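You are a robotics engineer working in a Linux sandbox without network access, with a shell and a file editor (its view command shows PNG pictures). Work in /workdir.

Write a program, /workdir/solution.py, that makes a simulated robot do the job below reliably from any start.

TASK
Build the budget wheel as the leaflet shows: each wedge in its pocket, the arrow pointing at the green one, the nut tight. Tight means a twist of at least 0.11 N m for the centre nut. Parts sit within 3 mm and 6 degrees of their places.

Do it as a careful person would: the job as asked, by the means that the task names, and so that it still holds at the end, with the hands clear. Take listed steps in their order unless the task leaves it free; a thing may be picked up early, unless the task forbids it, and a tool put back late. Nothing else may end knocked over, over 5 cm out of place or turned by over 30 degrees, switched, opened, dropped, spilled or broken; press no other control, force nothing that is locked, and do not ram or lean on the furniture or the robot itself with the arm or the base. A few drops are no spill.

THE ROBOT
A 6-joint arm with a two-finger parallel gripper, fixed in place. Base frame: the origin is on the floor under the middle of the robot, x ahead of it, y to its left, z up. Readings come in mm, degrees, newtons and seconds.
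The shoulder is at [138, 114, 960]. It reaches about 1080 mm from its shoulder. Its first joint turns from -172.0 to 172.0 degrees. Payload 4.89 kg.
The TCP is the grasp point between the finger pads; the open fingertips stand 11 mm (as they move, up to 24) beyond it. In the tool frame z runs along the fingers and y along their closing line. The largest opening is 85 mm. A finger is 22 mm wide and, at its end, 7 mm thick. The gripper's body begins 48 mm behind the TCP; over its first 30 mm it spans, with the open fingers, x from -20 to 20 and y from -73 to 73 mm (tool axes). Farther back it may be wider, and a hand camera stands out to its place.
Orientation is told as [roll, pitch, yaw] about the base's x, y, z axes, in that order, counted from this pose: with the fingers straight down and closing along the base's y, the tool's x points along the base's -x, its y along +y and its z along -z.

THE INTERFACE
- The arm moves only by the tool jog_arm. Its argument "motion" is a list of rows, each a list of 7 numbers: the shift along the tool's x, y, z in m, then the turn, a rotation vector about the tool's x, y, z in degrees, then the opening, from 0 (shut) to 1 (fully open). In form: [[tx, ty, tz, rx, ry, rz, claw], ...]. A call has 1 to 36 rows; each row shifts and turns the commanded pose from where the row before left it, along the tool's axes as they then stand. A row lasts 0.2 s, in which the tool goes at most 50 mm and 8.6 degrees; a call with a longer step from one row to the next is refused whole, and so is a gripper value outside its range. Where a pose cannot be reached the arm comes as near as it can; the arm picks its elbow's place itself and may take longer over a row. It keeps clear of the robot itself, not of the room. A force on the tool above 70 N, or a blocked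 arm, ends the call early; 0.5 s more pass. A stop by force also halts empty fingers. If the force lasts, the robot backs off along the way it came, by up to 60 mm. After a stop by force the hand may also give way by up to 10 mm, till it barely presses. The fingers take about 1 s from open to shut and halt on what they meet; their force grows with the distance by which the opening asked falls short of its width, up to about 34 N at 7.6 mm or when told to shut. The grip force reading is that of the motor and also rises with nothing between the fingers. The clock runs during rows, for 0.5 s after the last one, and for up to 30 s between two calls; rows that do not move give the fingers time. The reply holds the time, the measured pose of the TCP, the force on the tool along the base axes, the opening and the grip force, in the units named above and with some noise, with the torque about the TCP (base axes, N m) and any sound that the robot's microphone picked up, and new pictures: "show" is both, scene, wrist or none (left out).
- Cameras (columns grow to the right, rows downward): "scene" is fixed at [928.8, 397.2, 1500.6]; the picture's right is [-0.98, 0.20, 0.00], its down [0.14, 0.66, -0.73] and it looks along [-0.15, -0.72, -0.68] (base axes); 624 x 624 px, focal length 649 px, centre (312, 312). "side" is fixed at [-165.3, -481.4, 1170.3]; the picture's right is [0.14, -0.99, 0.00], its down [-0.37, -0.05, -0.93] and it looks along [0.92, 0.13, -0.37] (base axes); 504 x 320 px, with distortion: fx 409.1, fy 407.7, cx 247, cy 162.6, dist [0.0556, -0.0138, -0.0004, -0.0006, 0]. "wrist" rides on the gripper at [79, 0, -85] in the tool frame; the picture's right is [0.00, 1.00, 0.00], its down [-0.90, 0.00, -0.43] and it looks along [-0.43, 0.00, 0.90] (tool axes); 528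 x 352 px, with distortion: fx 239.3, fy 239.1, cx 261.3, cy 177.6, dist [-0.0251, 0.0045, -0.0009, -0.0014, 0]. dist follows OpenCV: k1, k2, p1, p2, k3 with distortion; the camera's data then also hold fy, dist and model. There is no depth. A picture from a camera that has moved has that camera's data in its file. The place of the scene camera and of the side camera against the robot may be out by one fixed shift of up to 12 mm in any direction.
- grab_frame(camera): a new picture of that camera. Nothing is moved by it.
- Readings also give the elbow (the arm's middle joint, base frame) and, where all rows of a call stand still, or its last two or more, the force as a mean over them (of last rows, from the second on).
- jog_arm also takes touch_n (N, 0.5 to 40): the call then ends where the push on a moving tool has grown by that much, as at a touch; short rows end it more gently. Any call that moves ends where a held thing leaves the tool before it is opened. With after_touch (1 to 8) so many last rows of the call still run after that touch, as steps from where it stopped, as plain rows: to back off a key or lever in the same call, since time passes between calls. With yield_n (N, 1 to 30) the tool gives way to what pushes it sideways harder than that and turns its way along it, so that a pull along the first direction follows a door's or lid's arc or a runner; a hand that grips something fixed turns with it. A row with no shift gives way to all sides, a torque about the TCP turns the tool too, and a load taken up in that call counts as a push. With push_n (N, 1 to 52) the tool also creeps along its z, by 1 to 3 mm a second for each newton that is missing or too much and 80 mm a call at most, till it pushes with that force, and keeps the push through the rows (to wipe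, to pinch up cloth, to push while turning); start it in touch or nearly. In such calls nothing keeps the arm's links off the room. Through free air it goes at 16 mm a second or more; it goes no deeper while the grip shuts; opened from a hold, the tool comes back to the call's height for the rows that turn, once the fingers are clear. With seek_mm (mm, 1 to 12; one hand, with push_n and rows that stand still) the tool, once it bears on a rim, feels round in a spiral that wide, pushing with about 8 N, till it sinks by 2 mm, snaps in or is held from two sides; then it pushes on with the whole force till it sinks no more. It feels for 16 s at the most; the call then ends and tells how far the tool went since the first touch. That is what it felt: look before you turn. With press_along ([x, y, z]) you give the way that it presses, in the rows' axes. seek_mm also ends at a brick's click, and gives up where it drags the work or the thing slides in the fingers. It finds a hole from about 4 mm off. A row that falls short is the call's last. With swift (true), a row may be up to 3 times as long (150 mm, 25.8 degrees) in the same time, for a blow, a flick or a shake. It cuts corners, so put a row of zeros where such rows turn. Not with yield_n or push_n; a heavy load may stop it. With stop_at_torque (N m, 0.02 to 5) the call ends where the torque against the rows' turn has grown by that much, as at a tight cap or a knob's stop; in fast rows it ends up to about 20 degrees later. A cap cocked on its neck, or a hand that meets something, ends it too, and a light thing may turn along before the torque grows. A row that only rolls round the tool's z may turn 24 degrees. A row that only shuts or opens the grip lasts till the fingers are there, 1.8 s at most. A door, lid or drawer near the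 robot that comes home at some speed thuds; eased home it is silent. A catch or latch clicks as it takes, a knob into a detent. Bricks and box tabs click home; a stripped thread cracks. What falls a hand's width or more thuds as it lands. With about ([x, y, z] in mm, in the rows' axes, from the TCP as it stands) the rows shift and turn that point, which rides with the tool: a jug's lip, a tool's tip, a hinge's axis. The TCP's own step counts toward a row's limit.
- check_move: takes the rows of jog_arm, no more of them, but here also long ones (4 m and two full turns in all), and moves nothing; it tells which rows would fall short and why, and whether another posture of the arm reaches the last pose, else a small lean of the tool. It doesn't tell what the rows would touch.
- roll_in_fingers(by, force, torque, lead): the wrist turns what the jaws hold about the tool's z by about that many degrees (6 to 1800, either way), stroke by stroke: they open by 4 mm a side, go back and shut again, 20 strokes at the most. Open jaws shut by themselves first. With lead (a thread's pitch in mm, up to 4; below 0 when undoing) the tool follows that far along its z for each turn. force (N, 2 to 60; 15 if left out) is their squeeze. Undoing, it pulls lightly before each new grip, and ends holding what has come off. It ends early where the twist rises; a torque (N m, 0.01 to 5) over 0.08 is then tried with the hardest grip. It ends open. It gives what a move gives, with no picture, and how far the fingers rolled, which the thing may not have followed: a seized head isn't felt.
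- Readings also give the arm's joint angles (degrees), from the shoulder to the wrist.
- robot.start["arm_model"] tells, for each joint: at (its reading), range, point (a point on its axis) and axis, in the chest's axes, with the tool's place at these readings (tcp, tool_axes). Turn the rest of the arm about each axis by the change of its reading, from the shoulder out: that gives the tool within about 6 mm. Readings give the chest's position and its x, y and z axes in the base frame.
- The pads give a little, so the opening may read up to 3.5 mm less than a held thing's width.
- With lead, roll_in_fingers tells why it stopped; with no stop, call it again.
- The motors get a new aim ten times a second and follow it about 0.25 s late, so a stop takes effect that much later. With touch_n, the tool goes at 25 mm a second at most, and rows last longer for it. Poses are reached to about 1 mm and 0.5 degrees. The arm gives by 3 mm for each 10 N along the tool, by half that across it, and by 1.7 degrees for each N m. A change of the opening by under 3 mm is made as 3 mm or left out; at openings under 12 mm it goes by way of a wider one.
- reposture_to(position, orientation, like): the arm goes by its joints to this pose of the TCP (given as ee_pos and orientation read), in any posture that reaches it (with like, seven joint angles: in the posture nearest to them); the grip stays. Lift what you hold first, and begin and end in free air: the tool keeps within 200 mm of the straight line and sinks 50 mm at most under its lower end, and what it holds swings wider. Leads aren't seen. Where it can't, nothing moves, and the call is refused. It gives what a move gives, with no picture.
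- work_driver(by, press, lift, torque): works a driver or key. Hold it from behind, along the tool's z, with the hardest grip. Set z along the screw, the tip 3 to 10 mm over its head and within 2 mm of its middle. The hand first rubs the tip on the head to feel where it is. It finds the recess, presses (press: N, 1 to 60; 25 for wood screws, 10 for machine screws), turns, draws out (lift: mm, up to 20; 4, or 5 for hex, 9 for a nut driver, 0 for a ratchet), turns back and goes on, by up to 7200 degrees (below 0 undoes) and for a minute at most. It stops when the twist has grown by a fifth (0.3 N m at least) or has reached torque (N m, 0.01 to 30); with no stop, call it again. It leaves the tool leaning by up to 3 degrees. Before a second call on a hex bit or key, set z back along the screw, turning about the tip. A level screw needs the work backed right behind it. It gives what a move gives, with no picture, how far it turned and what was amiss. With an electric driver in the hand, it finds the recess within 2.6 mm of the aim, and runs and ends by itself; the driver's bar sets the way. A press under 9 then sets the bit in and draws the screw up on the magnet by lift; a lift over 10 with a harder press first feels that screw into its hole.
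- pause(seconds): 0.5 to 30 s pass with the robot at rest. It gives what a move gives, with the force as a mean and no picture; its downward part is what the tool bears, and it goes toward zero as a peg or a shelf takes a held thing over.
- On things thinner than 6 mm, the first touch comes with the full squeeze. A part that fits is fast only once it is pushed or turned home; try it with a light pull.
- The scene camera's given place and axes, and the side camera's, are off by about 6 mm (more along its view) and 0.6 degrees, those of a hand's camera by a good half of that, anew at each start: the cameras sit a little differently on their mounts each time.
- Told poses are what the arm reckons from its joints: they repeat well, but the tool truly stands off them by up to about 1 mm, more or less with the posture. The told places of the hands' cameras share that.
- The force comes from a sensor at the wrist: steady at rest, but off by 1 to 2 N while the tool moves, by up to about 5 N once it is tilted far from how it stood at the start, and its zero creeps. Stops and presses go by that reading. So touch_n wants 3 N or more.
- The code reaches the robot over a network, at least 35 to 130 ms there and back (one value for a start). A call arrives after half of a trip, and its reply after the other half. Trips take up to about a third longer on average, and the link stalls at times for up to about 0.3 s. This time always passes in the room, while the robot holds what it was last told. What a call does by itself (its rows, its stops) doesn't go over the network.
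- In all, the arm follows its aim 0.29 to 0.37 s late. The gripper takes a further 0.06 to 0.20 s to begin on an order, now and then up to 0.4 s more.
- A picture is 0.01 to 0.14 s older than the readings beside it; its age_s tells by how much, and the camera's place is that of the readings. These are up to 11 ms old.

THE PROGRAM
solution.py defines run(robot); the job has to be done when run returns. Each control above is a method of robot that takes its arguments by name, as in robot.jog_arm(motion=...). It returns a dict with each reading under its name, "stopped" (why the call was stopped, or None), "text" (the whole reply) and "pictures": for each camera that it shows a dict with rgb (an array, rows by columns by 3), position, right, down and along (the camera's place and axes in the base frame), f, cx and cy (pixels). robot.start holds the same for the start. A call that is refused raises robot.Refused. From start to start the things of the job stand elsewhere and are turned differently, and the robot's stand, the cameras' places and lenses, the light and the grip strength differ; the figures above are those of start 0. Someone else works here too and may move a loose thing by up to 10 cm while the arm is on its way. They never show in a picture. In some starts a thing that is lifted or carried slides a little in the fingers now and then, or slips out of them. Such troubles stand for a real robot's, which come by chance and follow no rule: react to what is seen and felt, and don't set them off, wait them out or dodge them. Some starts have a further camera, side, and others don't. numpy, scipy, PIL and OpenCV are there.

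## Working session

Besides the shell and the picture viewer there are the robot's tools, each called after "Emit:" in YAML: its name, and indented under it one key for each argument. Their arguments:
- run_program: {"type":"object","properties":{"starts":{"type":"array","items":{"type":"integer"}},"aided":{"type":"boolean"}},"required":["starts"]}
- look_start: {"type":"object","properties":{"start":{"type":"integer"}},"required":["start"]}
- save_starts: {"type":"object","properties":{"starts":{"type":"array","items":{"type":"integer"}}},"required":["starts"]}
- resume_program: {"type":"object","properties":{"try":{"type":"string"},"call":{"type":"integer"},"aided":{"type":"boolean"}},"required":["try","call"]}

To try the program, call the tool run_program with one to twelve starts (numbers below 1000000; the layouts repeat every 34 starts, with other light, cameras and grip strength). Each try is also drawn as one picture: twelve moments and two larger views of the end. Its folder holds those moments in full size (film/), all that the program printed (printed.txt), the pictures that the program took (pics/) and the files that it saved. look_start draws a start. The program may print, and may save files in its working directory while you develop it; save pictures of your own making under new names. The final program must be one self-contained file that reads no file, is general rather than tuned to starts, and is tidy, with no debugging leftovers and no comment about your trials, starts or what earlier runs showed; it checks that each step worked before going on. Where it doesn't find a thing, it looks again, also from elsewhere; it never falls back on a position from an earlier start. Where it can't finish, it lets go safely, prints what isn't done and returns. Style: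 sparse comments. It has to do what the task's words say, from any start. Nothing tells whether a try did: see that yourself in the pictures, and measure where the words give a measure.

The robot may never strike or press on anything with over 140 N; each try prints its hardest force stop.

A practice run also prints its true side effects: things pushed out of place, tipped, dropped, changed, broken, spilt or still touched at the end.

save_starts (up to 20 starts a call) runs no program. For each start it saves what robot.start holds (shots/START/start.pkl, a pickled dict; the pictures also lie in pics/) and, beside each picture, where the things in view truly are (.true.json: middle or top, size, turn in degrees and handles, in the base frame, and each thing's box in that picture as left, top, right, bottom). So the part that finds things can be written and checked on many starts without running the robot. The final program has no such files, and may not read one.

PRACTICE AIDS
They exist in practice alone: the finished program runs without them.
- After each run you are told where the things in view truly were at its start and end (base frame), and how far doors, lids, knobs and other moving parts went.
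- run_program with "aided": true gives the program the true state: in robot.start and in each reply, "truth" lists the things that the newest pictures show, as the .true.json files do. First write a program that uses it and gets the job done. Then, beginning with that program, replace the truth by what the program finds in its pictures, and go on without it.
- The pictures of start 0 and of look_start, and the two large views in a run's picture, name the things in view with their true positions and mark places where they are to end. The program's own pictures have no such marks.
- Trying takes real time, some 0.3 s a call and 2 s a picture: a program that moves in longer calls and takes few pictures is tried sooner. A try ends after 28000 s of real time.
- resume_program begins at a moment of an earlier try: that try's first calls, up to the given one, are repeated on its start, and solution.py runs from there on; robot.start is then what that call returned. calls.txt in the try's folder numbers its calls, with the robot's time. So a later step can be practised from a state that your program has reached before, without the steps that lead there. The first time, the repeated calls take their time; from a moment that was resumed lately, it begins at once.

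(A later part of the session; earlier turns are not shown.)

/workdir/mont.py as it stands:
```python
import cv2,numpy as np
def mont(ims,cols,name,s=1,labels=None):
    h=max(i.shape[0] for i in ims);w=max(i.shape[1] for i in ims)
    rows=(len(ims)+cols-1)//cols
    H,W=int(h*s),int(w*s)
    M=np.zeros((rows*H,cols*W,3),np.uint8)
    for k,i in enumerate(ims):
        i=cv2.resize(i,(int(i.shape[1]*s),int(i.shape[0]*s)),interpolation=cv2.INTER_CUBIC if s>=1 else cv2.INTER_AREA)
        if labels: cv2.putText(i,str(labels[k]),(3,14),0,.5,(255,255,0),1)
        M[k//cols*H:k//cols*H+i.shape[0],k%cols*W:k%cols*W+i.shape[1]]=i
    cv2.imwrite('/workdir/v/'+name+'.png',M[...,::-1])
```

```bash
cd /workdir && cat src/2_vision.py
```

```text
# ---------------------------------------------------------------- vision

FLAT = (5, 5, 0.4, 10, 0.05, 0.05)  # doubt in the pose of a thing that lies on the table


def hand_pose(reply):
    return pose(*reply["ee_pos"], *reply["orientation"][::-1])


class View:
    """One picture with its camera. mount corrects the camera's told pose."""

    def __init__(self, reply, camera, mount):
        data = reply["pictures"][camera]
        self.image = cv2.GaussianBlur(np.float32(data["rgb"]), (0, 0), 0.5)
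        self.focal = np.array([data["f"], data.get("fy", data["f"])])
        self.centre = np.array([data["cx"], data["cy"]])
        self.distortion = np.array(data.get("dist", np.zeros(5)), float)
        self.told = pose(*data["position"])
        axes = np.c_[data["right"], data["down"], data["along"]]
        self.told[:3, :3] = Rotation.from_matrix(axes).as_matrix()
        self.set_mount(mount)
        self.hand = hand_pose(reply)

        hue, saturation, value = cv2.split(cv2.cvtColor(self.image / 255, cv2.COLOR_RGB2HSV))
        wood = (abs(hue - 30) < 18) & (abs(saturation - 0.38) < 0.18) & (value > 0.2)
        shade = np.median(self.image[wood], 0) if wood.mean() > 0.02 else 255 * WOOD
        self.wood = shade / norm(shade)
        self.hsv = cv2.cvtColor(self.image * (WOOD / shade), cv2.COLOR_RGB2HSV)
        self.hsv[..., 0] = (self.hsv[..., 0] + 40) % 360 - 40

        self.blind = np.ones(self.image.shape[:2], np.uint8)
        self.blind[2:-2, 2:-2] = 0
        self.masks = {}
        if camera == "wrist":
            for block in finger_blocks(reply["grip_width"]):
                self.cover(placed(self.hand, block))

    def set_mount(self, mount):
        self.frame = self.told @ mount
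        self.eye = self.frame[:3, 3]

    def cover(self, corners):
        hull = cv2.convexHull(np.int32(self.project(corners).round()))
        cv2.fillConvexPoly(self.blind, hull, 1)
        cv2.polylines(self.blind, [hull], True, 1, 3)
        self.masks = {}

    def project(self, points):
        local = (points - self.eye) @ self.frame[:3, :3]
        depth = np.maximum(local[..., 2], 1)
        x, y = local[..., 0] / depth, local[..., 1] / depth
        k1, k2, p1, p2, k3 = self.distortion
        r2 = np.minimum(x * x + y * y, 3)
        scale = 1 + r2 * (k1 + r2 * (k2 + r2 * k3)) + 2 * (p1 * y + p2 * x)
        return np.stack([x * scale + p2 * r2, y * scale + p1 * r2], -1) * self.focal + self.centre

    def project_edges(self, frame, samples):
        points = placed(frame, samples[:, :3])
        pixels = self.project(points)
        tangents = turned(frame, np.cross([0, 0, 0.1], samples[:, 3:6]))
        way = self.project(points + tangents) - pixels
        return pixels, way[:, ::-1] * (-1, 1) / (norm(way, axis=1)[:, None] + 1e-12)

    def on_plane(self, pixels, z):
        flat = (np.reshape(pixels, (-1, 1, 2)) - self.centre) / self.focal
        flat = cv2.undistortPoints(flat, np.eye(3), self.distortion)[:, 0]
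        rays = turned(self.frame, lifted(flat, 1))
        return self.eye + rays * ((z - self.eye[2]) / np.minimum(rays[:, 2:], -1e-3))

    def mask(self, colour):
        if colour not in self.masks:
            found = [cv2.inRange(self.hsv, np.float64(span[::2]), np.float64(span[1::2]))
                     for span in COLOURS[colour]]
            self.masks[colour] = np.where(self.blind, np.nan, np.any(found, 0))
        return self.masks[colour]

    def lookup(self, layer, pixels):
        x, y = np.moveaxis((pixels + 0.5).astype(int), -1, 0)
        return layer[y.clip(0, layer.shape[0] - 1), x.clip(0, layer.shape[1] - 1)]

    def sample(self, colour, points):
        return self.lookup(self.mask(colour), self.project(points))

    def blobs(self, colour, z):
        """Patches of a colour as they would lie at a height: area, middle and outline."""
        mask = cv2.morphologyEx(np.uint8(self.mask(colour) == 1), cv2.MORPH_OPEN, np.ones((2, 2)))
        found = []
        for contour in cv2.findContours(mask, cv2.RETR_EXTERNAL, cv2.CHAIN_APPROX_NONE)[0]:
            if cv2.contourArea(contour) > 12:
                outline = np.float32(self.on_plane(contour - 0.5, z)[:, :2])
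                m = cv2.moments(outline)
                found.append((m["m00"], np.array([m["m10"], m["m01"]]) / (m["m00"] + 1e-9), outline))
        return sorted(found, key=lambda blob: -blob[0])

    def seek_edges(self, thing, frame, window, covers=()):
        """Pairs a thing's visible edge samples with the picture's edges near them."""
        samples = thing.edges(self, frame)
        shading, neighbour = samples[:, 6:].T
        pixels, normals = self.project_edges(frame, samples)
        steps = np.arange(-window - 1, window + 1.01, 0.25)
        lines = np.float32(pixels[:, None] + normals[:, None] * steps[:, None])
        seen = ~self.lookup(self.blind, lines).any(1)
        for solid, place in covers:
            seen &= ~solid.hides(place, placed(frame, samples[:, :3]), self.eye)
        colours = cv2.remap(self.image, lines[..., 0], lines[..., 1], cv2.INTER_CUBIC)
        change = colours[:, 4:] - colours[:, :-4]
        shaded = (change @ self.wood)[..., None] * self.wood
        slope = norm(change - (1 - shading[:, None, None]) * shaded, axis=2)
        steps, inner = steps[4:-4], slope[:, 2:-2]
        peaks = inner * (inner >= slope[:, 1:-3]) * (inner >= slope[:, 3:-1])
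        peaks *= steps / neighbour[:, None] < 0.5
        best = (peaks * np.exp(-0.5 * (steps / window) ** 2)).argmax(1)
        rows = np.arange(len(best))
        before, top, after = (slope[rows, best + k] for k in (0, 2, 4))
        shift = 0.25 * (after - before) / np.maximum(2 * top - before - after, 1e-6)
        found = pixels + normals * (steps[best] + shift.clip(-0.25, 0.25))[:, None]
        good = seen & (peaks[rows, best] > 2 + 3 * shading)
        return Pairs(self, samples[good, :3], found[good], normals[good], samples[seen])


class Pairs:
    """Model points and the edges found for them in one view."""

    def __init__(self, view, points, pixels, normals, sought):
        self.view, self.points, self.pixels, self.normals = view, points, pixels, normals
        self.sought = len(np.unique(sought[:, :2], axis=0))

    def misses(self, frame):
        return ((self.view.project(placed(frame, self.points)) - self.pixels) * self.normals).sum(1)

    def agreement(self, frame):
        """The share of the outline that was met, at its upper or its lower edge."""
        met = self.points[abs(self.misses(frame)) < 0.7, :2]
        return len(np.unique(met, axis=0)) / max(self.sought, 25)


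def softened(misses, scale):
    """Residuals under a Cauchy loss; neighbouring samples share their errors."""
    return np.sign(misses) * np.sqrt(np.log1p((misses / scale) ** 2)) * scale / 0.5


def varied(frame, changes, pivot):
    pivot = frame if pivot is None else pivot
    return pivot @ pose(*np.transpose(changes)) @ inv(pivot) @ frame


def fit(views, thing, prior, spread, start=0.0, windows=(4, 2.5, 1.5, 1.25), pivot=None,
        covers=()):
    """Fits a pose to edges. spread is the doubt in x, y, z, yaw, pitch and roll about the pivot.

    A seventh unknown is how far blur makes the outline grow.
    """
    state = np.r_[np.divide(start, spread), 0]
    frame = varied(prior, state[:6] * spread, pivot)
    for window in windows:
        pairs = [view.seek_edges(thing, frame, window, covers) for view in views]

        def residuals(trial):
            guess = varied(prior, trial[:6] * spread, pivot)
            misses = np.concatenate([pair.misses(guess) for pair in pairs])
            return np.r_[softened(misses + 0.15 * trial[6], window / 4), trial]

        state = least_squares(residuals, state + 1e-3, method="lm", max_nfev=120).x
        frame = varied(prior, state[:6] * spread, pivot)
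    weights = [pair.sought + 1e-3 for pair in pairs]
    return frame, np.average([pair.agreement(frame) for pair in pairs], weights=weights)


def best_fit(views, thing, prior, spread, starts=None, **options):
    """Fits from further starting poses for as long as the edges agree badly."""
    if starts is None:
        starts = np.pad(np.vstack([(0, 0), arc(2.5, 0, 300, 5)]), ((0, 0), (0, 4)))
    best = prior, -1
    for start in starts:
        found = fit(views, thing, prior, spread, start, **options)
        if found[1] > best[1] + 0.03:
            best = found
        if best[1] > 0.9:
            break
    return best


def free_fit(views, thing, prior, spread, pivot=None, **options):
    """Fits a pose that may be far from the prior, guided there by the colours."""
    scatter = np.random.default_rng(0).normal
    best = np.zeros((50, 6))
    for scale, margin in ((1, 5), (0.5, 4), (0.3, 3), (0.2, 2.5), (0.12, 2), (0.07, 1.5)):
        trials = np.repeat(best, 20, 0) + scatter(size=(1000, 6)) * scale * spread
        best = trials[np.argsort(-likeness(views, thing, varied(prior, trials, pivot), margin))[:50]]
    return best_fit(views, thing, prior, spread, best[:8], pivot=pivot, **options)


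def likeness(views, thing, frames, margin):
    """How well the colours in the views bear out each pose, up to 1."""
    frames = np.reshape(frames, (-1, 4, 4))
    votes = np.concatenate([thing.votes(view, frames, margin) for view in views], -1)
    least = 0.4 * votes.shape[1] / len(views)
    return np.nansum(votes, 1) / np.maximum(np.isfinite(votes).sum(1), least)


def match(views, thing, spot, z, anchor, yaws, margin=2.0):
    """The best level pose that puts the thing's anchor point near a spot."""
    reach = np.arange(-12, 13, 4)
    x, y, yaw = grid(reach, reach, yaws)
    frames = pose(spot[0] + x, spot[1] + y, z, yaw) @ pose(-anchor[0], -anchor[1])
    frame = frames[likeness(views, thing, frames, margin + 2).argmax()]
    for step in (2, 2, 1):
        x, y, yaw = grid(*[step * np.arange(-2, 3)] * 3)
        frames = frame @ pose(x, y, 0, 1.5 * yaw)
        scores = sum(likeness(views, thing, frames, k * margin) for k in (0.6, 1.5)) / 2
        x, y, yaw = np.average([x, y, yaw], 1, np.exp(40 * scores))
        frame = frame @ pose(x, y, 0, 1.5 * yaw)
    return scores.max(), frame


def distinct(spots, apart):
    kept = []
    for spot in spots:
        if all(norm(spot - other) > apart for other in kept):
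            kept.append(spot)
    return kept


def best_of(found, least):
    score, frame = max(found, key=lambda item: item[0], default=(-1, None))
    return frame if score >= least else None


def find_board(view, board, z, least=0.55):
    found = []
    for name in ("blue", "orange", "green", "red", "purple"):
        anchor = arc(78, POCKETS[name])[0]
        spots = [spot for area, spot, _ in view.blobs(name, z + RIM) if 80 < area < 14000]
        found += [match([view], board, spot, z, anchor, np.arange(0, 360, 6)) for spot in spots[:8]]
        if best_of(found, 0.85) is not None:
            break
    return best_of(found, least)


def find_part(views, part, z, allowed):
    """The pose of a part that lies flat at this height."""
    spots = [spot for view in views for area, spot, _ in view.blobs(part.name, z + 7)
             if 0.25 < area / part.area < 3.5 and allowed(spot)]
    sectors = [[0]] if part.round else np.arange(0, 360, 10).reshape(4, -1)
    margin = max(2, (views[0].eye[2] - z) / 110)
    found = [match(views, part, spot, z, part.middle, yaws, margin)
             for spot in distinct(spots, 8)[:25] for yaws in sectors]
    fitted = []
    for score, rough in sorted(found, key=lambda item: -item[0])[:4]:
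        if score > 0.4:
            frame, agreement = fit(views, part, rough, FLAT)
            fitted.append((score + agreement, frame))
    return best_of(fitted, 0.95)


def find_fixtures(views, board):
    """The leaflet and the wall behind it."""
    z = board[2, 3]
    corners = [corner for view in views for area, _, outline in view.blobs("leaflet", z)
               if area > 5000 for corner in cv2.approxPolyDP(outline, 12, True)[:, 0]]
    corners.sort(key=lambda corner: norm(corner - board[:2, 3]))
    rough = best_of([match(views, Leaflet, corner, z, (0, 0), np.arange(0, 360, 3), 3.0)
                     for corner in distinct(corners, 10)[:14]], 0.6)
    if rough is None:
        return {}
    leaflet, _ = fit(views, Leaflet, rough, FLAT)
    nearest = leaflet @ pose(208)
    starts = np.transpose(grid(range(0, 70, 8), 0, 0, (0, 3, -3), 0, 0))
    wall, agreement = best_fit(views, Wall, nearest, (30, 0.1, 0.1, 3, 0.01, 0.01), starts)
    return {"leaflet": leaflet, "wall": wall if agreement > 0.7 else nearest}


def solve_mount(pairs, board):
    """The hand camera's mounting error and the board's pose, from several views of it."""
    spread = np.array([5, 5, 5, 0.6, 0.6, 0.6, 30, 30, 10, 10])

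    def residuals(state, scale):
        for pair in pairs:
            pair.view.set_mount(pose(*state[:6]))
        misses = np.concatenate([pair.misses(board @ pose(*state[6:])) for pair in pairs])
        return np.r_[softened(misses, scale), state / spread]

    state = np.zeros(10)
    for scale in (5, 1, 0.4):
        state = least_squares(residuals, state, args=(scale,), max_nfev=40).x
    return pose(*state[:6]), board @ pose(*state[6:])
```

```bash
cd /workdir && cat src/3_arm.py; cat mk.sh ed.py src/dev.py
```

```text
# ---------------------------------------------------------------- arm

class Arm:
    TO_TOOL = np.array([-1, 1, -1])

    def __init__(self, robot):
        self.robot, self.reply = robot, robot.start
        self.opening = robot.start["grip_width"]
        model = robot.start["arm_model"]
        points, axes, tcp = (np.array(model[key]) for key in ("point", "axis", "tcp"))
        self.shoulder = points[0] + robot.start["chest position"]
        self.sideways = (tcp - points[0]) @ axes[1]
        self.span = norm(np.cross(points[[3, 4]] - points[[1, 3]], axes[1]), axis=1).sum()
        self.neck = abs((points[6] - points[4]) @ axes[5])
        self.length = abs((tcp - points[5]) @ axes[6])

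    @property
    def hand(self):
        return hand_pose(self.reply)

    def wrist(self, hand):
        return hand[:3, 3] + self.length * hand[:3, 2] - self.shoulder

    def heading(self, hand):
        """The first joint's angle."""
        x, y, _ = self.wrist(hand)
        return np.degrees(np.arctan2(y, x) - np.arcsin(min(1, self.sideways / np.hypot(x, y))))

    def slack(self, hand):
        """How much farther the elbow could still stretch."""
        across = pose(yaw=self.heading(hand))[:3, 1]
        ahead = np.cross(across, hand[:3, 2])
        bend = self.wrist(hand) - self.sideways * across - self.neck * ahead / norm(ahead)
        return self.span - norm(bend)

    def twist(self, hand):
        return wrap(unpack(hand)[3] - self.heading(hand))

    def path(self, start, goals, step=35.0):
        """Poses along straight legs, turning the way that the wrist's range allows."""
        frames = [start]
        for goal in goals:
            one, other = unpack(frames[-1]), unpack(goal)
            one[3] = self.heading(frames[-1]) + self.twist(frames[-1])
            other[3] = self.heading(goal) + self.twist(goal)
            count = int(max(norm((other - one)[:3]) / step, norm((other - one)[3:]) / 7.5)) + 1
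            frames += list(pose(*np.linspace(one, other, count + 1)[1:].T))
        return np.array(frames)

    def jog(self, steps, **options):
        """Runs relative hand poses as rows; returns why they were stopped, if they were."""
        rows = [[*self.TO_TOOL * step[:3, 3] / 1000,
                 *self.TO_TOOL * Rotation.from_matrix(step[:3, :3]).as_rotvec(degrees=True),
                 min(1, self.opening / 85)] for step in steps]
        for first in range(0, len(rows), 36):
            motion = np.array(rows[first:first + 36]).tolist()
            self.reply = self.robot.jog_arm(motion=motion, **options)
            if self.reply["stopped"]:
                return self.reply["stopped"]
        return None

    def follow(self, goals, step, rest, **options):
        frames = self.path(self.hand, goals, step)
        return self.jog([*(inv(frames[:-1]) @ frames[1:]), *[pose()] * rest], **options)

    def move(self, *goals, step=35.0):
        stopped = self.follow(goals, step, 1)
        if stopped:
            raise Trouble(stopped)
        if norm((self.hand - goals[-1])[:3, 3]) > 12:
            raise Trouble("a pose was out of reach")

    def lift(self, by, step=20.0):
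        self.move(pose(z=by) @ self.hand, step=step)

    def settle(self, goal, within=0.35, lever=40.0):
        """Homes in on a pose. The joints stick, so each try starts with a small detour."""
        if np.abs(unpack(inv(self.hand) @ goal)).max() > 4:
            self.move(goal, step=15)
        for attempt in range(10):
            error = inv(self.hand) @ goal
            x, y, z, *angles = unpack(error)
            miss = max(np.hypot(x, y), abs(z) / 4, lever * np.radians(np.abs(angles).max()))
            if miss < within * (1 + 0.06 * attempt):
                return
            detour = pose(1.5, 1.5, 1.5, 1) if miss < 1.5 else pose()
            gain = 0.75 if miss < 1.5 else 1.0
            stopped = self.jog([detour, inv(detour) @ pose(*gain * unpack(error)), pose()])
            if stopped:
                raise Trouble(stopped)

    def lower(self, by, step=1.5, way=(0, 0, 1), force=4.0):
        """Goes straight down until something is touched; tells whether it was."""
        count = int(abs(by) / step) + 1
        shift = turned(inv(self.hand), np.multiply(way, -by / count))
        return bool(self.jog([pose(*shift)] * count, touch_n=force))

    def set_opening(self, opening):
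        self.opening = opening
        self.jog([pose()] * 3)
        return self.reply["grip_width"]

    def roll(self, by):
        """Turns a nut along its thread; returns how far, and whether the twist rose."""
        self.reply = self.robot.roll_in_fingers(by=float(by), torque=TIGHT,
                                                lead=float(np.copysign(THREAD, by)))
        self.opening = self.reply["grip_width"]
        return abs(self.reply["fingers rolled"]), bool(self.reply["stopped"])


#!/bin/bash
cd /workdir; cat src/[1-4]_*.py > clean.py; cp clean.py vis.py
if [ "$1" = clean ]; then cp clean.py solution.py; else cat clean.py src/dev.py $1 > solution.py; fi
python3 -m py_compile solution.py
def sub(f,a,b,n=1):
    f='/workdir/src/'+{1:'1_model',2:'2_vision',3:'3_arm',4:'4_job'}.get(f,f)+'.py';s=open(f).read()
    assert s.count(a)>=1,('missing',a)
    assert n==0 or s.count(a)==n,('count',s.count(a),a)
    open(f,'w').write(s.replace(a,b))
def span(f,a,b,new):
    f='/workdir/src/'+{1:'1_model',2:'2_vision',3:'3_arm',4:'4_job'}.get(f,f)+'.py';s=open(f).read()
    i=s.index(a);j=s.index(b,i+1) if b else len(s)
    open(f,'w').write(s[:i]+new+s[j:])


# ===== development wrapper
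import pickle, traceback, functools
np.set_printoptions(precision=2, suppress=True, linewidth=200)
_out = open("out.txt", "w")
_S = {"n": 0, "pic": 0, "truth": {}, "log": [], "b": None, "states": {}, "ctx": []}
def log(*a):
    print("[%d p%d]" % (_S["n"], _S["pic"]), *a, file=_out, flush=True)
class _Robot:
    def __init__(s, r): s._r = r; s._note(r.start)
    def _note(s, rep):
        for t in rep.get("truth", []): _S["truth"][t["name"]] = t
    def __getattr__(s, k):
        f = getattr(s._r, k)
        if k in ("start", "Refused"): return f
        def g(**kw):
            b = _S["b"]
            st = dict(mount=b.mount, table=b.table, places=dict(b.places), parts=dict(b.board.parts), held=b.held, fixtures=b.fixtures, footprints=list(b.footprints), opening=b.arm.opening, ctx=list(_S["ctx"]))
            _S["states"][_S["n"]] = st; st["reply"] = {k: v for k, v in b.arm.reply.items() if k not in ("pictures", "truth", "text", "arm_model")}
            rep = f(**kw); _S["n"] += 1; s._note(rep)
            if rep.get("pictures"):
                _S["log"].append((st, {**b.arm.reply, **rep})); _S["pic"] = len(_S["log"]) - 1
            extra = [l for l in rep["text"].split("\n") if "sound" in l or "heard" in l or (rep["stopped"] and "as much as was asked" not in rep["stopped"] and "stopped" in l)]
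            if extra: log("  !!", extra)
            return rep
        return g
_N = {"hub": "hub disc", "arrow": "pointer arrow", "nut": "centre nut", "board": "round budget board", "leaflet": "wheel leaflet"}
def _true(name):
    t = _S["truth"].get(_N.get(name, name + " wedge"))
    if t is None: return None
    off = {"hub": pose(0, 0, -5), "arrow": pose(-14, 0, -5), "nut": pose(0, 0, -8), "board": pose(0, 0, -32), "leaflet": pose(yaw=90) @ pose(-96.5, -210, -133)}.get(name, pose(19, 0, -17))
    return pose(*t["centre"], t["yaw"]) @ off, t["tilt"]
def _cmp(name, f):
    t = _true(name)
    return "" if t is None or f is None else "vs true %s tilt %s" % (unpack(inv(t[0]) @ f)[:4].round(1), t[1])
_fit = best_fit
def best_fit(*a, **k):
    r = _fit(*a, **k); _S["q"] = _S.get("q", []) + [round(float(r[1]), 2)]; return r
def _hook(cls, name, after):
    f = getattr(cls, name, None)
    if f is None: return
    def g(self, *a, **k):
        n0 = _S["n"]; _S["q"] = []; _S["ctx"].append(name + "".join(":" + x.name for x in a if isinstance(x, Part)))
        try: r = f(self, *a, **k)
        except Trouble as e:
            if not hasattr(e, "seen"): e.seen = 1; log("TROUBLE", _S["ctx"], e)
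            raise
        finally: _S["ctx"].pop()
        m = after(self, r, _S["n"] - n0, *a)
        if m: log(name, *m)
        return r
    setattr(cls, name, g)
_hook(Builder, "calibrate", lambda s, r, n: (unpack(s.mount), round(s.table, 2), _cmp("board", s.places["board"])))
_hook(Builder, "survey", lambda s, r, n, *a: ["missing", [k for k in ORDER + ["leaflet"] if k not in {**s.places, **s.fixtures, **s.board.parts}]] + ["%s %s" % (k, _cmp(k, v)) for k, v in s.places.items() if _true(k) and gap(_true(k)[0], v) > 5])
_hook(Builder, "measure_part", lambda s, r, n, p, *a: (p.name, r, _S["q"], unpack(s.places.get(p.name, pose())), _cmp(p.name, s.places.get(p.name))))
_hook(Builder, "measure_board", lambda s, r, n, *a: (r, _S["q"], unpack(s.places["board"])[:4]))
_hook(Builder, "measure_held", lambda s, r, n, v, p, *a: (r, _S["q"], unpack(s.held), _cmp(p.name, v.hand @ s.held)))
_hook(Builder, "pick", lambda s, r, n, p, *a: (p.name, unpack(s.held), s.arm.reply["grip_width"], s.arm.reply["grip_force"], "t", s.arm.reply["time"]))
_hook(Builder, "rise", lambda s, r, n, p, *a: (round(r, 2), unpack(inv(s.places["board"] @ p.seat) @ s.arm.hand @ s.held), s.arm.reply["ft_force"]))
for _n in ("insert", "check_seat", "approach", "fit_part", "set_down", "screw", "study"): _hook(Builder, _n, lambda *a: None)
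_hook(Arm, "settle", lambda s, r, n, g, *a: (n, unpack(inv(g) @ s.hand)) if n > 4 else None)
_init = Builder.__init__
def _i(self, robot): _init(self, robot); _S["b"] = self
Builder.__init__ = _i
_run = run
_print = print
def print(*a, **k):
    if "file" in k: _print(*a, **k)
    else: log("PRINT", *a)
def run(robot):
    try: globals().get("_main", _run)(_Robot(robot))
    except Exception: log(traceback.format_exc()); _print("CRASH")
    log("END", _S["b"].arm.reply["time"])
    pickle.dump((_S["log"], _S["states"]), open("log.pkl", "wb"))

def _restore(robot, run_no, call):
    import glob
    st = pickle.load(open(glob.glob("/workdir/runs/%03d_*/states.pkl" % run_no)[0], "rb"))[call]
    return _load(robot, st)
def _load(robot, st):
    b = Builder(robot)
    b.mount, b.table, b.places, b.held = st["mount"], st["table"], st["places"], st["held"]
    b.board.parts, b.arm.opening = st["parts"], st["opening"]
    b.fixtures = st["fixtures"]
    b.footprints = st.get("footprints") or [p for s, f in b.obstacles(None) for p in placed(f, s.corners)[:, :2]]
    return b
```

```bash
cd /workdir && cat -n src/4_job.py
```

```text
     1	# ---------------------------------------------------------------- the job
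     2	
     3	class Builder:
     4	    def __init__(self, robot):
     5	        self.robot, self.arm = robot, Arm(robot)
     6	        self.mount = pose()
     7	        self.table = DESK_HEIGHT
     8	        self.board = Board()
     9	        self.places = {}  # last seen poses of the board and the loose parts
    10	        self.fixtures = {}  # poses of the leaflet and the wall
    11	        self.footprints = []  # points known to be on the table
    12	        self.held = None  # the held part's pose in the hand frame
    13	
    14	    def look(self, camera="wrist"):
    15	        reply = {**self.arm.reply, **self.robot.grab_frame(camera=camera)}
    16	        return View(reply, camera, self.mount if camera == "wrist" else pose())
    17	
    18	    def above(self, frame, height, yaw=0.0, pitch=0.0, ahead=0.0):
    19	        """A hand pose over a place, by default with the camera on the robot's side."""
    20	        spot = pose(*frame[:2, 3], self.table + height, self.arm.heading(frame) + yaw)
    21	        return spot @ pose(ahead, pitch=pitch)
    22	
    23	    def room(self, hands, opening):
    24	        """The least distance between the hand and the fixtures."""
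    25	        return clearance(placed(hands, hand_points(opening)), bodies(self.fixtures))
    26	
    27	    def travel(self, goal, part=None):
    28	        """Goes to a pose over the parts, round the fixtures, with a part in hand or without."""
    29	        arm, step = self.arm, 28 if part else 35
    30	        level = self.table + CARRY + 15
    31	        up, over = (at_height(end, max(level, end[2, 3])) for end in (arm.hand, goal))
    32	        routes = [[up, over, goal]]
    33	        if self.fixtures:
    34	            leaflet = self.fixtures["leaflet"]
    35	            for ahead in (0, 110):
    36	                out, back = (pose(*-leaflet[:3, 0] * max(0, ahead + (inv(leaflet) @ end)[0, 3]))
    37	                             @ end for end in (up, over))
    38	                routes.append([up, out, back, over, goal])
    39	
    40	        def room(route):
    41	            hands = arm.path(arm.hand, route)
    42	            spare = [self.room(hand, arm.opening) for hand in hands]
    43	            if part:
    44	                spare += [clearance(points, bodies(self.fixtures))
    45	                          for points in placed(hands @ self.held, part.solids[0].corners)]
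    46	            return -np.sum(np.minimum(np.subtract(spare, 25), 0) ** 2)
    47	
    48	        arm.move(*max(routes, key=room), step=step)
    49	
    50	    # ------------------------------------------------------------ finding things
    51	
    52	    def sight_board(self):
    53	        """Finds the board roughly and ends with the hand high over it."""
    54	        arm = self.arm
    55	        arm.move(at_height(arm.hand, max(arm.hand[2, 3], self.table + 310)))
    56	        sweep = [pose(yaw=arm.heading(arm.hand) + turn) @ pose(600) for turn in (10, -25, 45, -60)]
    57	        for source in [*(c for c in self.robot.start["pictures"] if c != "wrist"), *sweep]:
    58	            fixed = isinstance(source, str)
    59	            guess = find_board(self.look(source), self.board, self.table, 0.25) if fixed else source
    60	            if guess is None:
    61	                continue
    62	            arm.move(self.above(guess, 310, ahead=min(-40, 760 - gap(guess, pose()))))
    63	            board = find_board(self.look(), self.board, self.table)
    64	            if board is not None:
    65	                self.places["board"] = board
    66	                return
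    67	        raise Trouble("the board was not found")
    68	
    69	    def calibrate(self):
    70	        """Measures the hand camera's mount and the table's height on the board."""
    71	        stations = [(190, 0, 0, 0), (120, -90, 0, 0), (120, 90, 0, 0), (110, 0, 0, 0),
    72	                    (95, 0, 25, 35), (100, 0, -22, -35)]
    73	        for _ in range(4):
    74	            self.sight_board()
    75	            pairs = []
    76	            for station in stations:
    77	                self.travel(self.above(self.places["board"], *station))
    78	                view = self.look()
    79	                rough = find_board(view, self.board, self.table)
    80	                if rough is None:
    81	                    break
    82	                if gap(rough, self.places["board"]) > 22:
    83	                    self.places["board"], pairs = rough, []
    84	                fits = [fit([view], self.board, rough, (9, 9, 9, 5, 1, 1),
    85	                            windows=(first, 4, 2.5, 1.5)) for first in (4, 7)]
    86	                frame, agreement = max(fits, key=lambda result: result[1])
    87	                if agreement > 0.7:
    88	                    pairs.append(view.seek_edges(self.board, frame, 1.25))
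    89	                    self.mount, self.places["board"] = solve_mount(pairs, self.places["board"])
    90	            board = self.places["board"]
    91	            if len(pairs) == len(stations) and min(p.agreement(board) for p in pairs) > 0.7:
    92	                self.table = board[2, 3]
    93	                return
    94	            self.mount = pose()
    95	        raise Trouble("the hand camera could not be calibrated")
    96	
    97	    def survey(self, yaw=0.0, ahead=0.0):
    98	        """Looks over the table from high up and notes where the loose parts lie."""
    99	        board = self.places["board"]
   100	        self.arm.opening = 85
   101	        views = []
   102	        for turn, more, pitch in SURVEY:
   103	            spot = pose(yaw=turn) @ board
   104	            self.travel(self.above(spot, 320, 0, pitch, min(ahead + more, 800 - gap(spot, pose())))
   105	                        @ pose(yaw=yaw))
   106	            views.append(self.look())
   107	        self.fixtures = self.fixtures or find_fixtures(views, board)
   108	        for name in ORDER:
   109	            if name not in self.board.parts:
   110	                frame = find_part(views, PARTS[name], self.table, self.on_table(board, 650))
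   111	                self.places.pop(name, None)
   112	                if frame is not None:
   113	                    self.places[name] = frame
   114	        for solid, frame in self.obstacles(None):
   115	            self.footprints += list(placed(frame, solid.corners)[:, :2])
   116	
   117	    def on_table(self, near, within):
   118	        """A test for spots where a loose part can lie."""
   119	        def test(spot):
   120	            return (clearance(lifted([spot], self.table + 1), bodies(self.fixtures)) > 5
   121	                    and norm(spot - near[:2, 3]) < within)
   122	        return test
   123	
   124	    def measure_part(self, part):
   125	        view = self.look()
   126	        rough = find_part([view], part, self.table, self.on_table(self.places[part.name], 170))
   127	        if rough is None:
   128	            return False
   129	        frame, agreement = best_fit([view], part, rough, FLAT)
   130	        self.places[part.name] = frame
   131	        return agreement > part.least
   132	
   133	    def measure_board(self, views, covers=()):
   134	        frame = self.places["board"]
   135	        for _ in range(2):
   136	            level = pose(*frame[:2, 3], self.table, unpack(frame)[3])
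   137	            frame, agreement = best_fit(views, self.board, level, (3, 3, 0.6, 2, 0.08, 0.08),
   138	                                        covers=covers)
   139	            if agreement > 0.6:
   140	                self.places["board"] = frame
   141	                return True
   142	            frame = find_board(views[-1], self.board, self.table)
   143	            if frame is None:
   144	                break
   145	        return False
   146	
   147	    def measure_held(self, view, part):
   148	        """Updates the held part's pose in the hand; False if that isn't well known."""
   149	        expected = view.hand @ pose(y=-self.held[1, 3]) @ self.held
   150	        pads = view.hand @ pose(z=6 - fingertips(part.width))
   151	        frame, agreement = best_fit([view], part, expected, (1.5, 0.3, 0.4, 3, 0.3, 0.3),
   152	                                    pivot=pads)
   153	        slid = gap(frame, expected) > 1.5
   154	        if slid or agreement < 0.85:
   155	            other, more = free_fit([view], part, expected, (3, 0.3, 5, 6, 8, 0.5), pads)
   156	            if more > agreement + (-0.05 if slid else 0.1):
   157	                frame, agreement, slid = other, more, norm((other - expected)[:3, 3]) > 2
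   158	        if agreement > part.least:
   159	            self.held = inv(view.hand) @ frame
   160	        return agreement > part.least and not (slid and part.round)
   161	
   162	    # ------------------------------------------------------------ handling
   163	
   164	    def obstacles(self, but):
   165	        board = self.places["board"]
   166	        built = {name: board @ seat for name, seat in self.board.parts.items()}
   167	        things = {**self.places, **built}
   168	        return bodies({name: things[name] for name in things if name != but})
   169	
   170	    def strain(self, hand, opening, obstacles):
   171	        """A penalty for a hand pose that is hard to reach or close to other things."""
   172	        points = placed(hand, hand_points(opening))
   173	        way = pose(z=np.linspace(0, CARRY, 4)) @ hand
   174	        return (100 * max(0, abs(self.arm.twist(hand)) - 160)
   175	                + 300 * max(0, 10 - min(map(self.arm.slack, way)))
   176	                + 100 * max(0, self.table - points[:, 2].min())
   177	                + 2 * max(0, 22 - self.room(way, opening + 16)) ** 2
   178	                + 4 * max(0, 5 - clearance(points, obstacles)) ** 2)
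   179	
   180	    def choose_grip(self, part):
   181	        """The hand's pose on the part. It leans only if there is no good upright grip."""
   182	        frame, seat = self.places[part.name], self.places["board"] @ part.seat
   183	        obstacles, opening = self.obstacles(part.name), part.width + 14
   184	
   185	        def cost(grip):
   186	            total = self.strain(frame @ grip, opening, obstacles)
   187	            total += 3 * (self.arm.twist(frame @ grip) / 90) ** 2
   188	            if tilt(grip) > 1:
   189	                total += 100 + tilt(grip)
   190	            elif not part.round:
   191	                total += self.strain(seat @ grip, opening, obstacles)
   192	            if part.name in SHARES:
   193	                total += ((abs(unpack(grip)[3]) - 85) / 25) ** 2
   194	            return total
   195	
   196	        grip = min(part.grips(0), key=cost)
   197	        if cost(grip) > 100:
   198	            grip = min(np.vstack([part.grips(pitch) for pitch in range(-32, 33, 8)]), key=cost)
   199	        return grip
   200	
   201	    def approach(self, part):
   202	        """Brings the open hand just over the part and returns the grip to take."""
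   203	        for attempt in range(4):
   204	            if part.name not in self.places:
   205	                self.survey(yaw=(0, 60, -60, 0)[attempt], ahead=(-60, 0, 0, -120)[attempt])
   206	            if part.name not in self.places:
   207	                continue
   208	            self.arm.opening = part.width + 30
   209	            grip = self.choose_grip(part)
   210	            self.travel(pose(z=CARRY) @ self.places[part.name] @ grip)
   211	            if not self.measure_part(part):
   212	                del self.places[part.name]
   213	                continue
   214	            before = self.places[part.name]
   215	            grip = self.choose_grip(part)
   216	            self.arm.opening = part.width + 14
   217	            self.travel(pose(z=CARRY) @ before @ grip)
   218	            if self.arm.lower(CARRY - 26, step=5, force=6):
   219	                raise Trouble("the hand met something")
   220	            if self.measure_part(part) and gap(before, self.places[part.name]) < 6:
   221	                return grip
   222	        raise Trouble("it was not found")
   223	
   224	    def pick(self, part):
   225	        arm = self.arm
   226	        grip = self.approach(part)
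   227	        frame = self.places[part.name]
   228	        arm.settle(frame @ pose(z=26) @ grip, within=0.8)
   229	        arm.lower((inv(frame) @ arm.hand - grip)[2, 3], step=3, way=frame[:3, 2])
   230	        if (inv(frame) @ arm.hand - grip)[2, 3] > 3:
   231	            arm.lift(30)
   232	            raise Trouble("the fingers met something")
   233	        width = arm.set_opening(0)
   234	        if abs(width - part.width + 1) > 4:
   235	            arm.set_opening(part.width + 14)
   236	            raise Trouble("the grip missed")
   237	        self.held = inv(arm.hand) @ frame
   238	        self.held[1, 3] = 0
   239	        arm.lift(CARRY)
   240	
   241	    def free_spots(self, part):
   242	        """Clear places near by where the held part can be gripped upright, best first."""
   243	        x, y, _, yaw, *_ = unpack(self.arm.hand @ self.held)
   244	        dx, dy = grid(*[np.arange(-250, 251, 25)] * 2)
   245	        spots = pose(x + dx, y + dy, self.table, yaw)
   246	        points = np.vstack([part.outline[::4, :3], part.middle]) * (1, 1, 0.5)
   247	        top = Solid(lifted(np.array(self.footprints), -1e3, 1e4))
   248	        obstacles = self.obstacles(part.name) + bodies(self.fixtures)
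   249	
   250	        def cost(spot):
   251	            hand, body = spot @ inv(self.held), placed(spot, points)
   252	            return (norm(spot[:2, 3] - (x, y)) / 10 + max(0, top.heights(pose(), body).max())
   253	                    + 3 * max(0, 30 - self.arm.slack(pose(z=CARRY + 40) @ spot))
   254	                    + 3 * max(0, abs(self.arm.twist(hand)) - 160)
   255	                    + 2 * max(0, 40 - self.room(np.array([hand, self.above(spot, 60)]), 85))
   256	                    + max(0, 22 - clearance(body, obstacles)) ** 2)
   257	
   258	        return sorted(spots, key=cost)
   259	
   260	    def set_down(self, part):
   261	        """Lays the held part on the table, to be gripped anew."""
   262	        spots = self.free_spots(part)
   263	        for _ in range(3):
   264	            spot = spots[0]
   265	            self.travel(pose(z=CARRY) @ spot @ inv(self.held), part)
   266	            self.arm.lower(CARRY + 3, step=3)
   267	            if (self.arm.hand @ self.held)[2, 3] < self.table + 6:
   268	                break
   269	            spots = [other for other in spots if gap(other, spot) > 70]
   270	        self.places[part.name] = spot
   271	        self.release(part)
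   272	
   273	    def aim(self, part, height, nudge=(0, 0)):
   274	        """The hand's pose that holds the part over its seat, this high above the table."""
   275	        board = self.places["board"]
   276	        seat = board @ at_height(part.seat, height) @ pose(*nudge)
   277	        hand = seat @ inv(self.held)
   278	        if part.round:
   279	            hand = seat @ pose(yaw=-self.arm.twist(hand)) @ inv(self.held)
   280	        return hand
   281	
   282	    def line_up(self, part):
   283	        view = self.look()
   284	        if not self.measure_held(view, part):
   285	            raise Trouble("it is not where it was gripped")
   286	        if not self.measure_board([view], bodies({part.name: view.hand @ self.held})):
   287	            raise Trouble("the board has gone")
   288	
   289	    def rise(self, part):
   290	        """How far the held part stands above its seat."""
   291	        return (inv(self.places["board"] @ part.seat) @ self.arm.hand @ self.held)[2, 3]
   292	
   293	    def insert(self, part):
   294	        arm = self.arm
   295	        self.travel(self.aim(part, CARRY + 2), part)
   296	        self.line_up(part)
   297	        arm.settle(self.aim(part, CARRY), within=0.8)
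   298	        for nudge in NUDGES:
   299	            arm.lower(arm.hand[2, 3] - self.aim(part, part.entry + 3)[2, 3], step=4)
   300	            self.line_up(part)
   301	            arm.settle(self.aim(part, part.entry + 3, nudge), 0.3, 10 if part.round else 50)
   302	            arm.lower(self.rise(part) + 2)
   303	            if self.rise(part) < (9.5 if part.name == "nut" else 2):
   304	                return
   305	            arm.move(self.aim(part, part.entry + 4), step=5)
   306	        raise Trouble("it would not go in")
   307	
   308	    def release(self, part):
   309	        self.arm.set_opening(part.width + 9)
   310	        self.held = None
   311	        self.arm.lift(45)
   312	
   313	    def turn_aside(self, by):
   314	        """Turns the hand on the spot, to the side with more room."""
   315	        def merit(hand):
   316	            return min(25, self.room(hand, self.arm.opening)) - abs(self.arm.twist(hand)) / 30
   317	
   318	        turns = [turn for turn in (-by, by) if abs(self.arm.twist(self.arm.hand) + turn) < 165]
   319	        self.arm.move(max(self.arm.hand @ pose(yaw=turns), key=merit))
   320	
   321	    def check_seat(self, part):
   322	        """Looks whether the part lies in its place, and notes it as built if so."""
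   323	        self.arm.set_opening(80)
   324	        views = [self.look()]
   325	        self.turn_aside(60)
   326	        views.append(self.look())
   327	        seat = self.places["board"] @ part.seat
   328	        if not self.measure_board(views, bodies({part.name: seat})):
   329	            raise Trouble("the board has gone")
   330	        seat = self.places["board"] @ part.seat
   331	        frame, agreement = fit(views, part, seat, (2, 2, 0.4, 3, 0.3, 0.3), windows=(2.5, 1.5, 1.25),
   332	                               covers=self.obstacles(part.name))
   333	        error = unpack(inv(seat) @ frame)
   334	        print(part.name, "seat", error.round(2), round(agreement, 2))
   335	        if agreement < 0.55 or norm(error[:3]) > 2.5:
   336	            raise Trouble("it does not lie in its place")
   337	        self.board.parts[part.name] = inv(self.places["board"]) @ frame
   338	        self.places.pop(part.name, None)
   339	
   340	    def screw(self, part):
   341	        """Runs the nut down the stud and tightens it."""
   342	        arm = self.arm
   343	        start, rolled, stiff = arm.hand, 0, False
   344	        while not stiff and self.rise(part) > -3:
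   345	            more, stiff = arm.roll(360)
   346	            rolled += more
   347	            arm.settle(pose(z=-THREAD * rolled / 360) @ start, within=0.5)
   348	        arm.set_opening(0)
   349	        twists = []
   350	        while len(twists) < 20 and sum(twists[-2:]) < 2 * TIGHT:
   351	            arm.jog([pose(yaw=-0.5)] * 3 + [pose()] * 2)
   352	            twists.append(arm.reply["torque"][2])
   353	        print("nut", rolled, twists)
   354	
   355	    def recover(self, part):
   356	        """Gets the hand empty and clear after a step that did not work."""
   357	        arm = self.arm
   358	        self.look()
   359	        if self.held is not None and arm.set_opening(0) > 5:
   360	            self.set_down(part)
   361	        elif self.held is not None:
   362	            self.places[part.name] = at_height(arm.hand @ self.held, self.table)
   363	        self.held = None
   364	        arm.lift(max(0, self.table + 130 - arm.hand[2, 3]))
   365	        self.look()
   366	        self.sight_board()
   367	
   368	    def fit_part(self, part):
   369	        for attempt in range(5):
   370	            try:
   371	                self.pick(part)
   372	                if tilt(self.held) > 4:
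   373	                    self.set_down(part)
   374	                    continue
   375	                self.insert(part)
   376	                if part.name == "nut":
   377	                    self.screw(part)
   378	                self.release(part)
   379	                self.check_seat(part)
   380	                return
   381	            except Trouble:
   382	                self.recover(part)
   383	        raise Trouble(part.name)
   384	
   385	    def build(self):
   386	        self.calibrate()
   387	        self.survey()
   388	        for name in ORDER:
   389	            self.fit_part(PARTS[name])
   390	
   391	
   392	def run(robot):
   393	    try:
   394	        Builder(robot).build()
   395	    except Trouble as trouble:
   396	        print("Not done:", trouble)
```

```bash
cd /workdir && cat brief.sh last.sh res.py ov.py; ls runs | tail -12; ls runs/015*8*/ | head -30; grep -h "PRINT nut [0-9]" runs/01[3-5]*/out.txt
```

```text
#!/bin/bash
for d in /workdir/runs/$(printf %03d $1)_start${2:-*}; do echo "== $d"; grep -E "TROUBLE|!!|False|survey|END|Not done|Error|PRINT nut [0-9]|NOTE" $d/out.txt | grep -v "rose to the torque" | grep -v "survey missing \[\]$" | sed 's/(the readings are from after.*//; s/fit_part:[a-z]*., .//' | tr -s ' ' | cut -c1-${W:-200}; done
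#!/bin/bash
cut -c1-190 $(ls -d /workdir/runs/${1}* | tail -1)/out.txt | tr -s ' '
# usage: python3 res.py run call body.py  -> builds solution.py that restores the state and runs body(b)
import sys,pickle,glob,base64,os
run,call,body=int(sys.argv[1]),int(sys.argv[2]),sys.argv[3]
st=pickle.load(open(glob.glob('/workdir/runs/%03d_*/log.pkl'%run)[0],'rb'))[1]
st=st[call]
open('/tmp/extra.py','w').write('\nimport base64\n'+open(body).read()+'\ndef _main(robot):\n    _S["n"]=%d\n    body(_load(robot, pickle.loads(base64.b64decode(%r))))\n'%(call,base64.b64encode(pickle.dumps(st))))
os.system('/workdir/mk.sh /tmp/extra.py')
from vis import *
from mont import mont
from lab import labels
import pickle,glob
np.set_printoptions(precision=2,suppress=True,linewidth=200)
def load(n,s='*'): return pickle.load(open(glob.glob('/workdir/runs/%03d_start%s/log.pkl'%(n,s))[0],'rb'))[0]
def V(L,i): return View(L[i][1],'wrist',L[i][0]['mount'])
def over(v,items,s=4,crop=None,win=1.25):
    im=cv2.resize(v.image.clip(0,255).astype(np.uint8),None,fx=s,fy=s,interpolation=cv2.INTER_CUBIC)
    allu=[]
    for th,f in items:
        p=v.seek_edges(th,f,win);m=p.misses(f);U=v.project(placed(f,p.points));allu.append(U)
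        for u,e,n in zip(U,m,p.normals):
            a=(u+.5)*s-.5
            cv2.circle(im,tuple(np.int32(a.round())),1,(0,255,0) if abs(e)<.4 else (255,0,0),-1)
            cv2.line(im,tuple(np.int32(a.round())),tuple(np.int32((a-n*e*s*4).round())),(255,255,255),1)
    if crop:
        c=v.project(placed(items[0][1],items[0][0].middle[None]))[0];x,y=np.int32((c-np.array(crop)/2).clip(0)*s)
        im=im[y:y+crop[1]*s,x:x+crop[0]*s]
    return im
_N = {"hub": "hub disc", "arrow": "pointer arrow", "nut": "centre nut", "board": "round budget board", "leaflet": "wheel leaflet"}
def true(r,name):
    for t in r['truth']:
        if t['name']==_N.get(name,name+' wedge'):
            off = {"hub": pose(0, 0, -5), "arrow": pose(-14, 0, -5), "nut": pose(0, 0, -8), "board": pose(0, 0, -32), "leaflet": pose(yaw=90) @ pose(-96.5, -210, -133)}.get(name, pose(19, 0, -17))
            return pose(*t['centre'],t['yaw'])@off
014_start5
014_start7
014_start8
014_start9
015_start1
015_start12
015_start2
015_start21
015_start3
015_start5
015_start8
015_start9
calls.txt
film
film.png
log.pkl
out.txt
pics
printed.txt
solution.py
[329 p88] PRINT nut 2161.0 [0.1, 0.09, -0.03, -0.01, 0.13, 0.14, 0.21, 0.25]
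[365 p111] PRINT nut 2131.0 [0.15, 0.24, 0.21]
[386 p96] PRINT nut 2311.0 [0.01, 0.0, -0.05, 0.06, 0.15, 0.15, 0.21, 0.21]
[335 p100] PRINT nut 2131.0 [0.19, 0.31]
[340 p80] PRINT nut 2168.0 [0.21, 0.1, 0.16, 0.11, 0.12, 0.09, 0.04, 0.0, 0.21, 0.23]
[338 p90] PRINT nut 2161.0 [0.01, -0.09, 0.1, 0.23, 0.25]
[288 p78] PRINT nut 2131.0 [0.14, 0.24, 0.3]
[330 p84] PRINT nut 2169.0 [0.08, 0.04, 0.05, -0.04, -0.01, 0.08, 0.14, 0.16, 0.25]
[402 p106] PRINT nut 2169.0 [0.15, 0.21, 0.18, 0.1, 0.09, 0.14, 0.07, 0.03, 0.05, 0.07, 0.07, 0.01, -0.03, 0.14, 0.17, 0.24]
[307 p84] PRINT nut 2169.0 [0.15, 0.14, 0.05, 0.11, 0.1, -0.04, 0.05, 0.06, 0.26, 0.18]
```

```bash
cd /workdir && cat bench.py bsurvey.py mont.py; d=$(ls -d runs/015*_5 runs/015*start5* 2>/dev/null| head -1); echo $d; grep -n "TROUBLE\|!!" runs/015*/out.txt | grep -v "touch" | cut -c1-260 | head -40
```

```text
import sys,vis
from ov import *
import collections
def runs(pats):
    for p in pats:
        for f in sorted(glob.glob('/workdir/runs/%s/log.pkl'%p)): yield f.split('/')[-2],pickle.load(open(f,'rb'))[0]
def builder(L,i):
    class R: start=pickle.load(open('/workdir/shots/0/start.pkl','rb'))
    b=Builder(R); st=L[i][0]
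    b.mount,b.table,b.places,b.held=st['mount'],st['table'],dict(st['places']),st['held']
    b.board.parts=dict(st['parts']); b.footprints=st.get('footprints',[]); b.arm.reply=L[i][1]; b.fixtures=st.get('fixtures') or ({'leaflet':b.places.pop('leaflet')} if 'leaflet' in b.places else {}); b.look=lambda *a: V(L,i)
    return b
Q=[0];_f=vis.best_fit
def fit2(*a,**k):
    r=_f(*a,**k);Q[0]=r[1];return r
vis.best_fit=fit2
if __name__=='__main__':
  if len(sys.argv)>2: exec(sys.argv[2])
  S=collections.defaultdict(list)
  for name,L in runs(sys.argv[1].split(',')):
    for i,(st,r) in enumerate(L):
        if not st['ctx'] or 'wrist' not in r['pictures']: continue
        c,_,n=st['ctx'][-1].partition(':'); k=n if n in('hub','arrow','nut','pink') else 'wedge'
        if c=='measure_part' and n in st['places'] and true(r,n) is not None:
            b=builder(L,i); ok=b.measure_part(PARTS[n]); e=unpack(inv(true(r,n))@b.places[n])
            if PARTS[n].round: e[3]=0
            S['part',k].append(np.r_[e[:4],Q[0]])
            if not ok or norm(e[:2])>2: print(name,i,'part',n,ok,e[:4],round(Q[0],2))
        if c=='insert' and true(r,n) is not None:
            b=builder(L,i); v=V(L,i); ok=b.measure_held(v,PARTS[n]); e=unpack(inv(true(r,n))@v.hand@b.held); h=unpack(b.held)
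            if PARTS[n].round: e[3]=0
            S['held',k].append(np.r_[e[:4],h[1],h[4:],Q[0]])
            if not ok or norm(e[:2])>1.8: print(name,i,'held',n,ok,e[:4],h,round(Q[0],2))
            ok=b.measure_board([v],bodies({n:v.hand@b.held})); e=unpack(inv(true(r,'board'))@b.places['board'])
            S['board',''].append(np.r_[e[:4],Q[0]])
            if not ok or norm(e[:2])>1.5: print(name,i,'board',n,ok,e[:4],round(Q[0],2))
  for k in sorted(S):
    a=np.array(S[k]); print(k,len(a),np.sqrt((a[:,:-1]**2).mean(0)),'q',a[:,-1].mean().round(3),a[:,-1].min().round(2))
from bench import *
import time
class Back:
    @staticmethod
    def edges(v,f): return lone(edge([(211,-480),(211,-20)],0,8))
for name,L in runs(sys.argv[1].split(',')):
    ids=[i for i in range(len(L)) if L[i][0]['ctx']==['survey']][:5]; vs=[V(L,i) for i in ids]
    if not ids: continue
    b=builder(L,ids[0]); t0=time.time()
    b.fixtures=find_fixtures(vs,b.places['board']); lf=b.fixtures['leaflet']
    T=lambda n:[x for x in [true(L[i][1],n) for i in ids] if x is not None][-1]
    bk=b.fixtures['wall'];q=0
    h=[placed(inv(lf),np.array([t['centre']]))[0,0].round() for st,r in L for t in r['truth'] if 'handle' in t['name']][:1]
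    out=[]
    for n in ORDER:
        f=find_part(vs,PARTS[n],b.table,b.on_table(b.places['board'],650))
        if f is None: out.append(n+' MISSING'); continue
        e=unpack(inv(T(n))@f); sc=(likeness(vs,PARTS[n],f,2.2)+likeness(vs,PARTS[n],f,5.5))[0]/2
        if norm(e[:2])>6 or (abs(e[3])>6 and not PARTS[n].round) or sc<.75: out.append('%s %s %.2f'%(n,e[[0,1,3]],sc))
    print(name,unpack(inv(T('leaflet'))@lf)[[0,1,3]],'back',unpack(inv(lf)@bk)[[0,3]],round(q,2),*h,out,round(time.time()-t0))
import cv2,numpy as np
def mont(ims,cols,name,s=1,labels=None):
    h=max(i.shape[0] for i in ims);w=max(i.shape[1] for i in ims)
    rows=(len(ims)+cols-1)//cols
    H,W=int(h*s),int(w*s)
    M=np.zeros((rows*H,cols*W,3),np.uint8)
    for k,i in enumerate(ims):
        i=cv2.resize(i,(int(i.shape[1]*s),int(i.shape[0]*s)),interpolation=cv2.INTER_CUBIC if s>=1 else cv2.INTER_AREA)
        if labels: cv2.putText(i,str(labels[k]),(3,14),0,.5,(255,255,0),1)
        M[k//cols*H:k//cols*H+i.shape[0],k%cols*W:k%cols*W+i.shape[1]]=i
    cv2.imwrite('/workdir/v/'+name+'.png',M[...,::-1])
runs/015_start5
runs/015_start1/out.txt:74:[171 p48]   !! ['stopped in row 5: the held thing left the tool; the commanded pose is now the measured one']
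runs/015_start1/out.txt:75:[171 p48] TROUBLE ['fit_part:teal', 'pick:teal'] stopped in row 5: the held thing left the tool; the commanded pose is now the measured one
runs/015_start1/out.txt:147:[322 p87]   !! ['stopped in row 5: the held thing left the tool; the commanded pose is now the measured one']
runs/015_start1/out.txt:148:[322 p87] TROUBLE ['fit_part:nut', 'set_down:nut'] stopped in row 5: the held thing left the tool; the commanded pose is now the measured one
runs/015_start1/out.txt:171:[376 p96]   !! ['stopped: the twist at the wrist rose to the torque asked for']
runs/015_start12/out.txt:5:[66 p30]   !! ['stopped in row 5: the held thing left the tool; the commanded pose is now the measured one']
runs/015_start12/out.txt:6:[66 p30] TROUBLE ['fit_part:blue', 'pick:blue'] stopped in row 5: the held thing left the tool; the commanded pose is now the measured one
runs/015_start12/out.txt:135:[331 p100]   !! ['stopped: the twist at the wrist rose to the torque asked for']
runs/015_start2/out.txt:141:[328 p80]   !! ['stopped: the twist at the wrist rose to the torque asked for']
runs/015_start21/out.txt:144:[331 p90]   !! ['stopped: the twist at the wrist rose to the torque asked for']
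runs/015_start3/out.txt:132:[282 p78]   !! ['stopped: the twist at the wrist rose to the torque asked for']
runs/015_start5/out.txt:118:[269 p74]   !! ['stopped in row 3: the force on the tool passed its limit at 80 N (the readings are from after the stop); the commanded pose is now the measured one']
runs/015_start5/out.txt:119:[269 p74] TROUBLE ['fit_part:nut', 'pick:nut', 'settle'] stopped in row 3: the force on the tool passed its limit at 80 N (the readings are from after the stop); the commanded pose is now the measured one
runs/015_start5/out.txt:139:[319 p84]   !! ['stopped: the twist at the wrist rose to the torque asked for']
runs/015_start8/out.txt:142:[384 p106]   !! ['stopped: the twist at the wrist rose to the torque asked for']
runs/015_start9/out.txt:132:[295 p84]   !! ['stopped: the twist at the wrist rose to the torque asked for']
```

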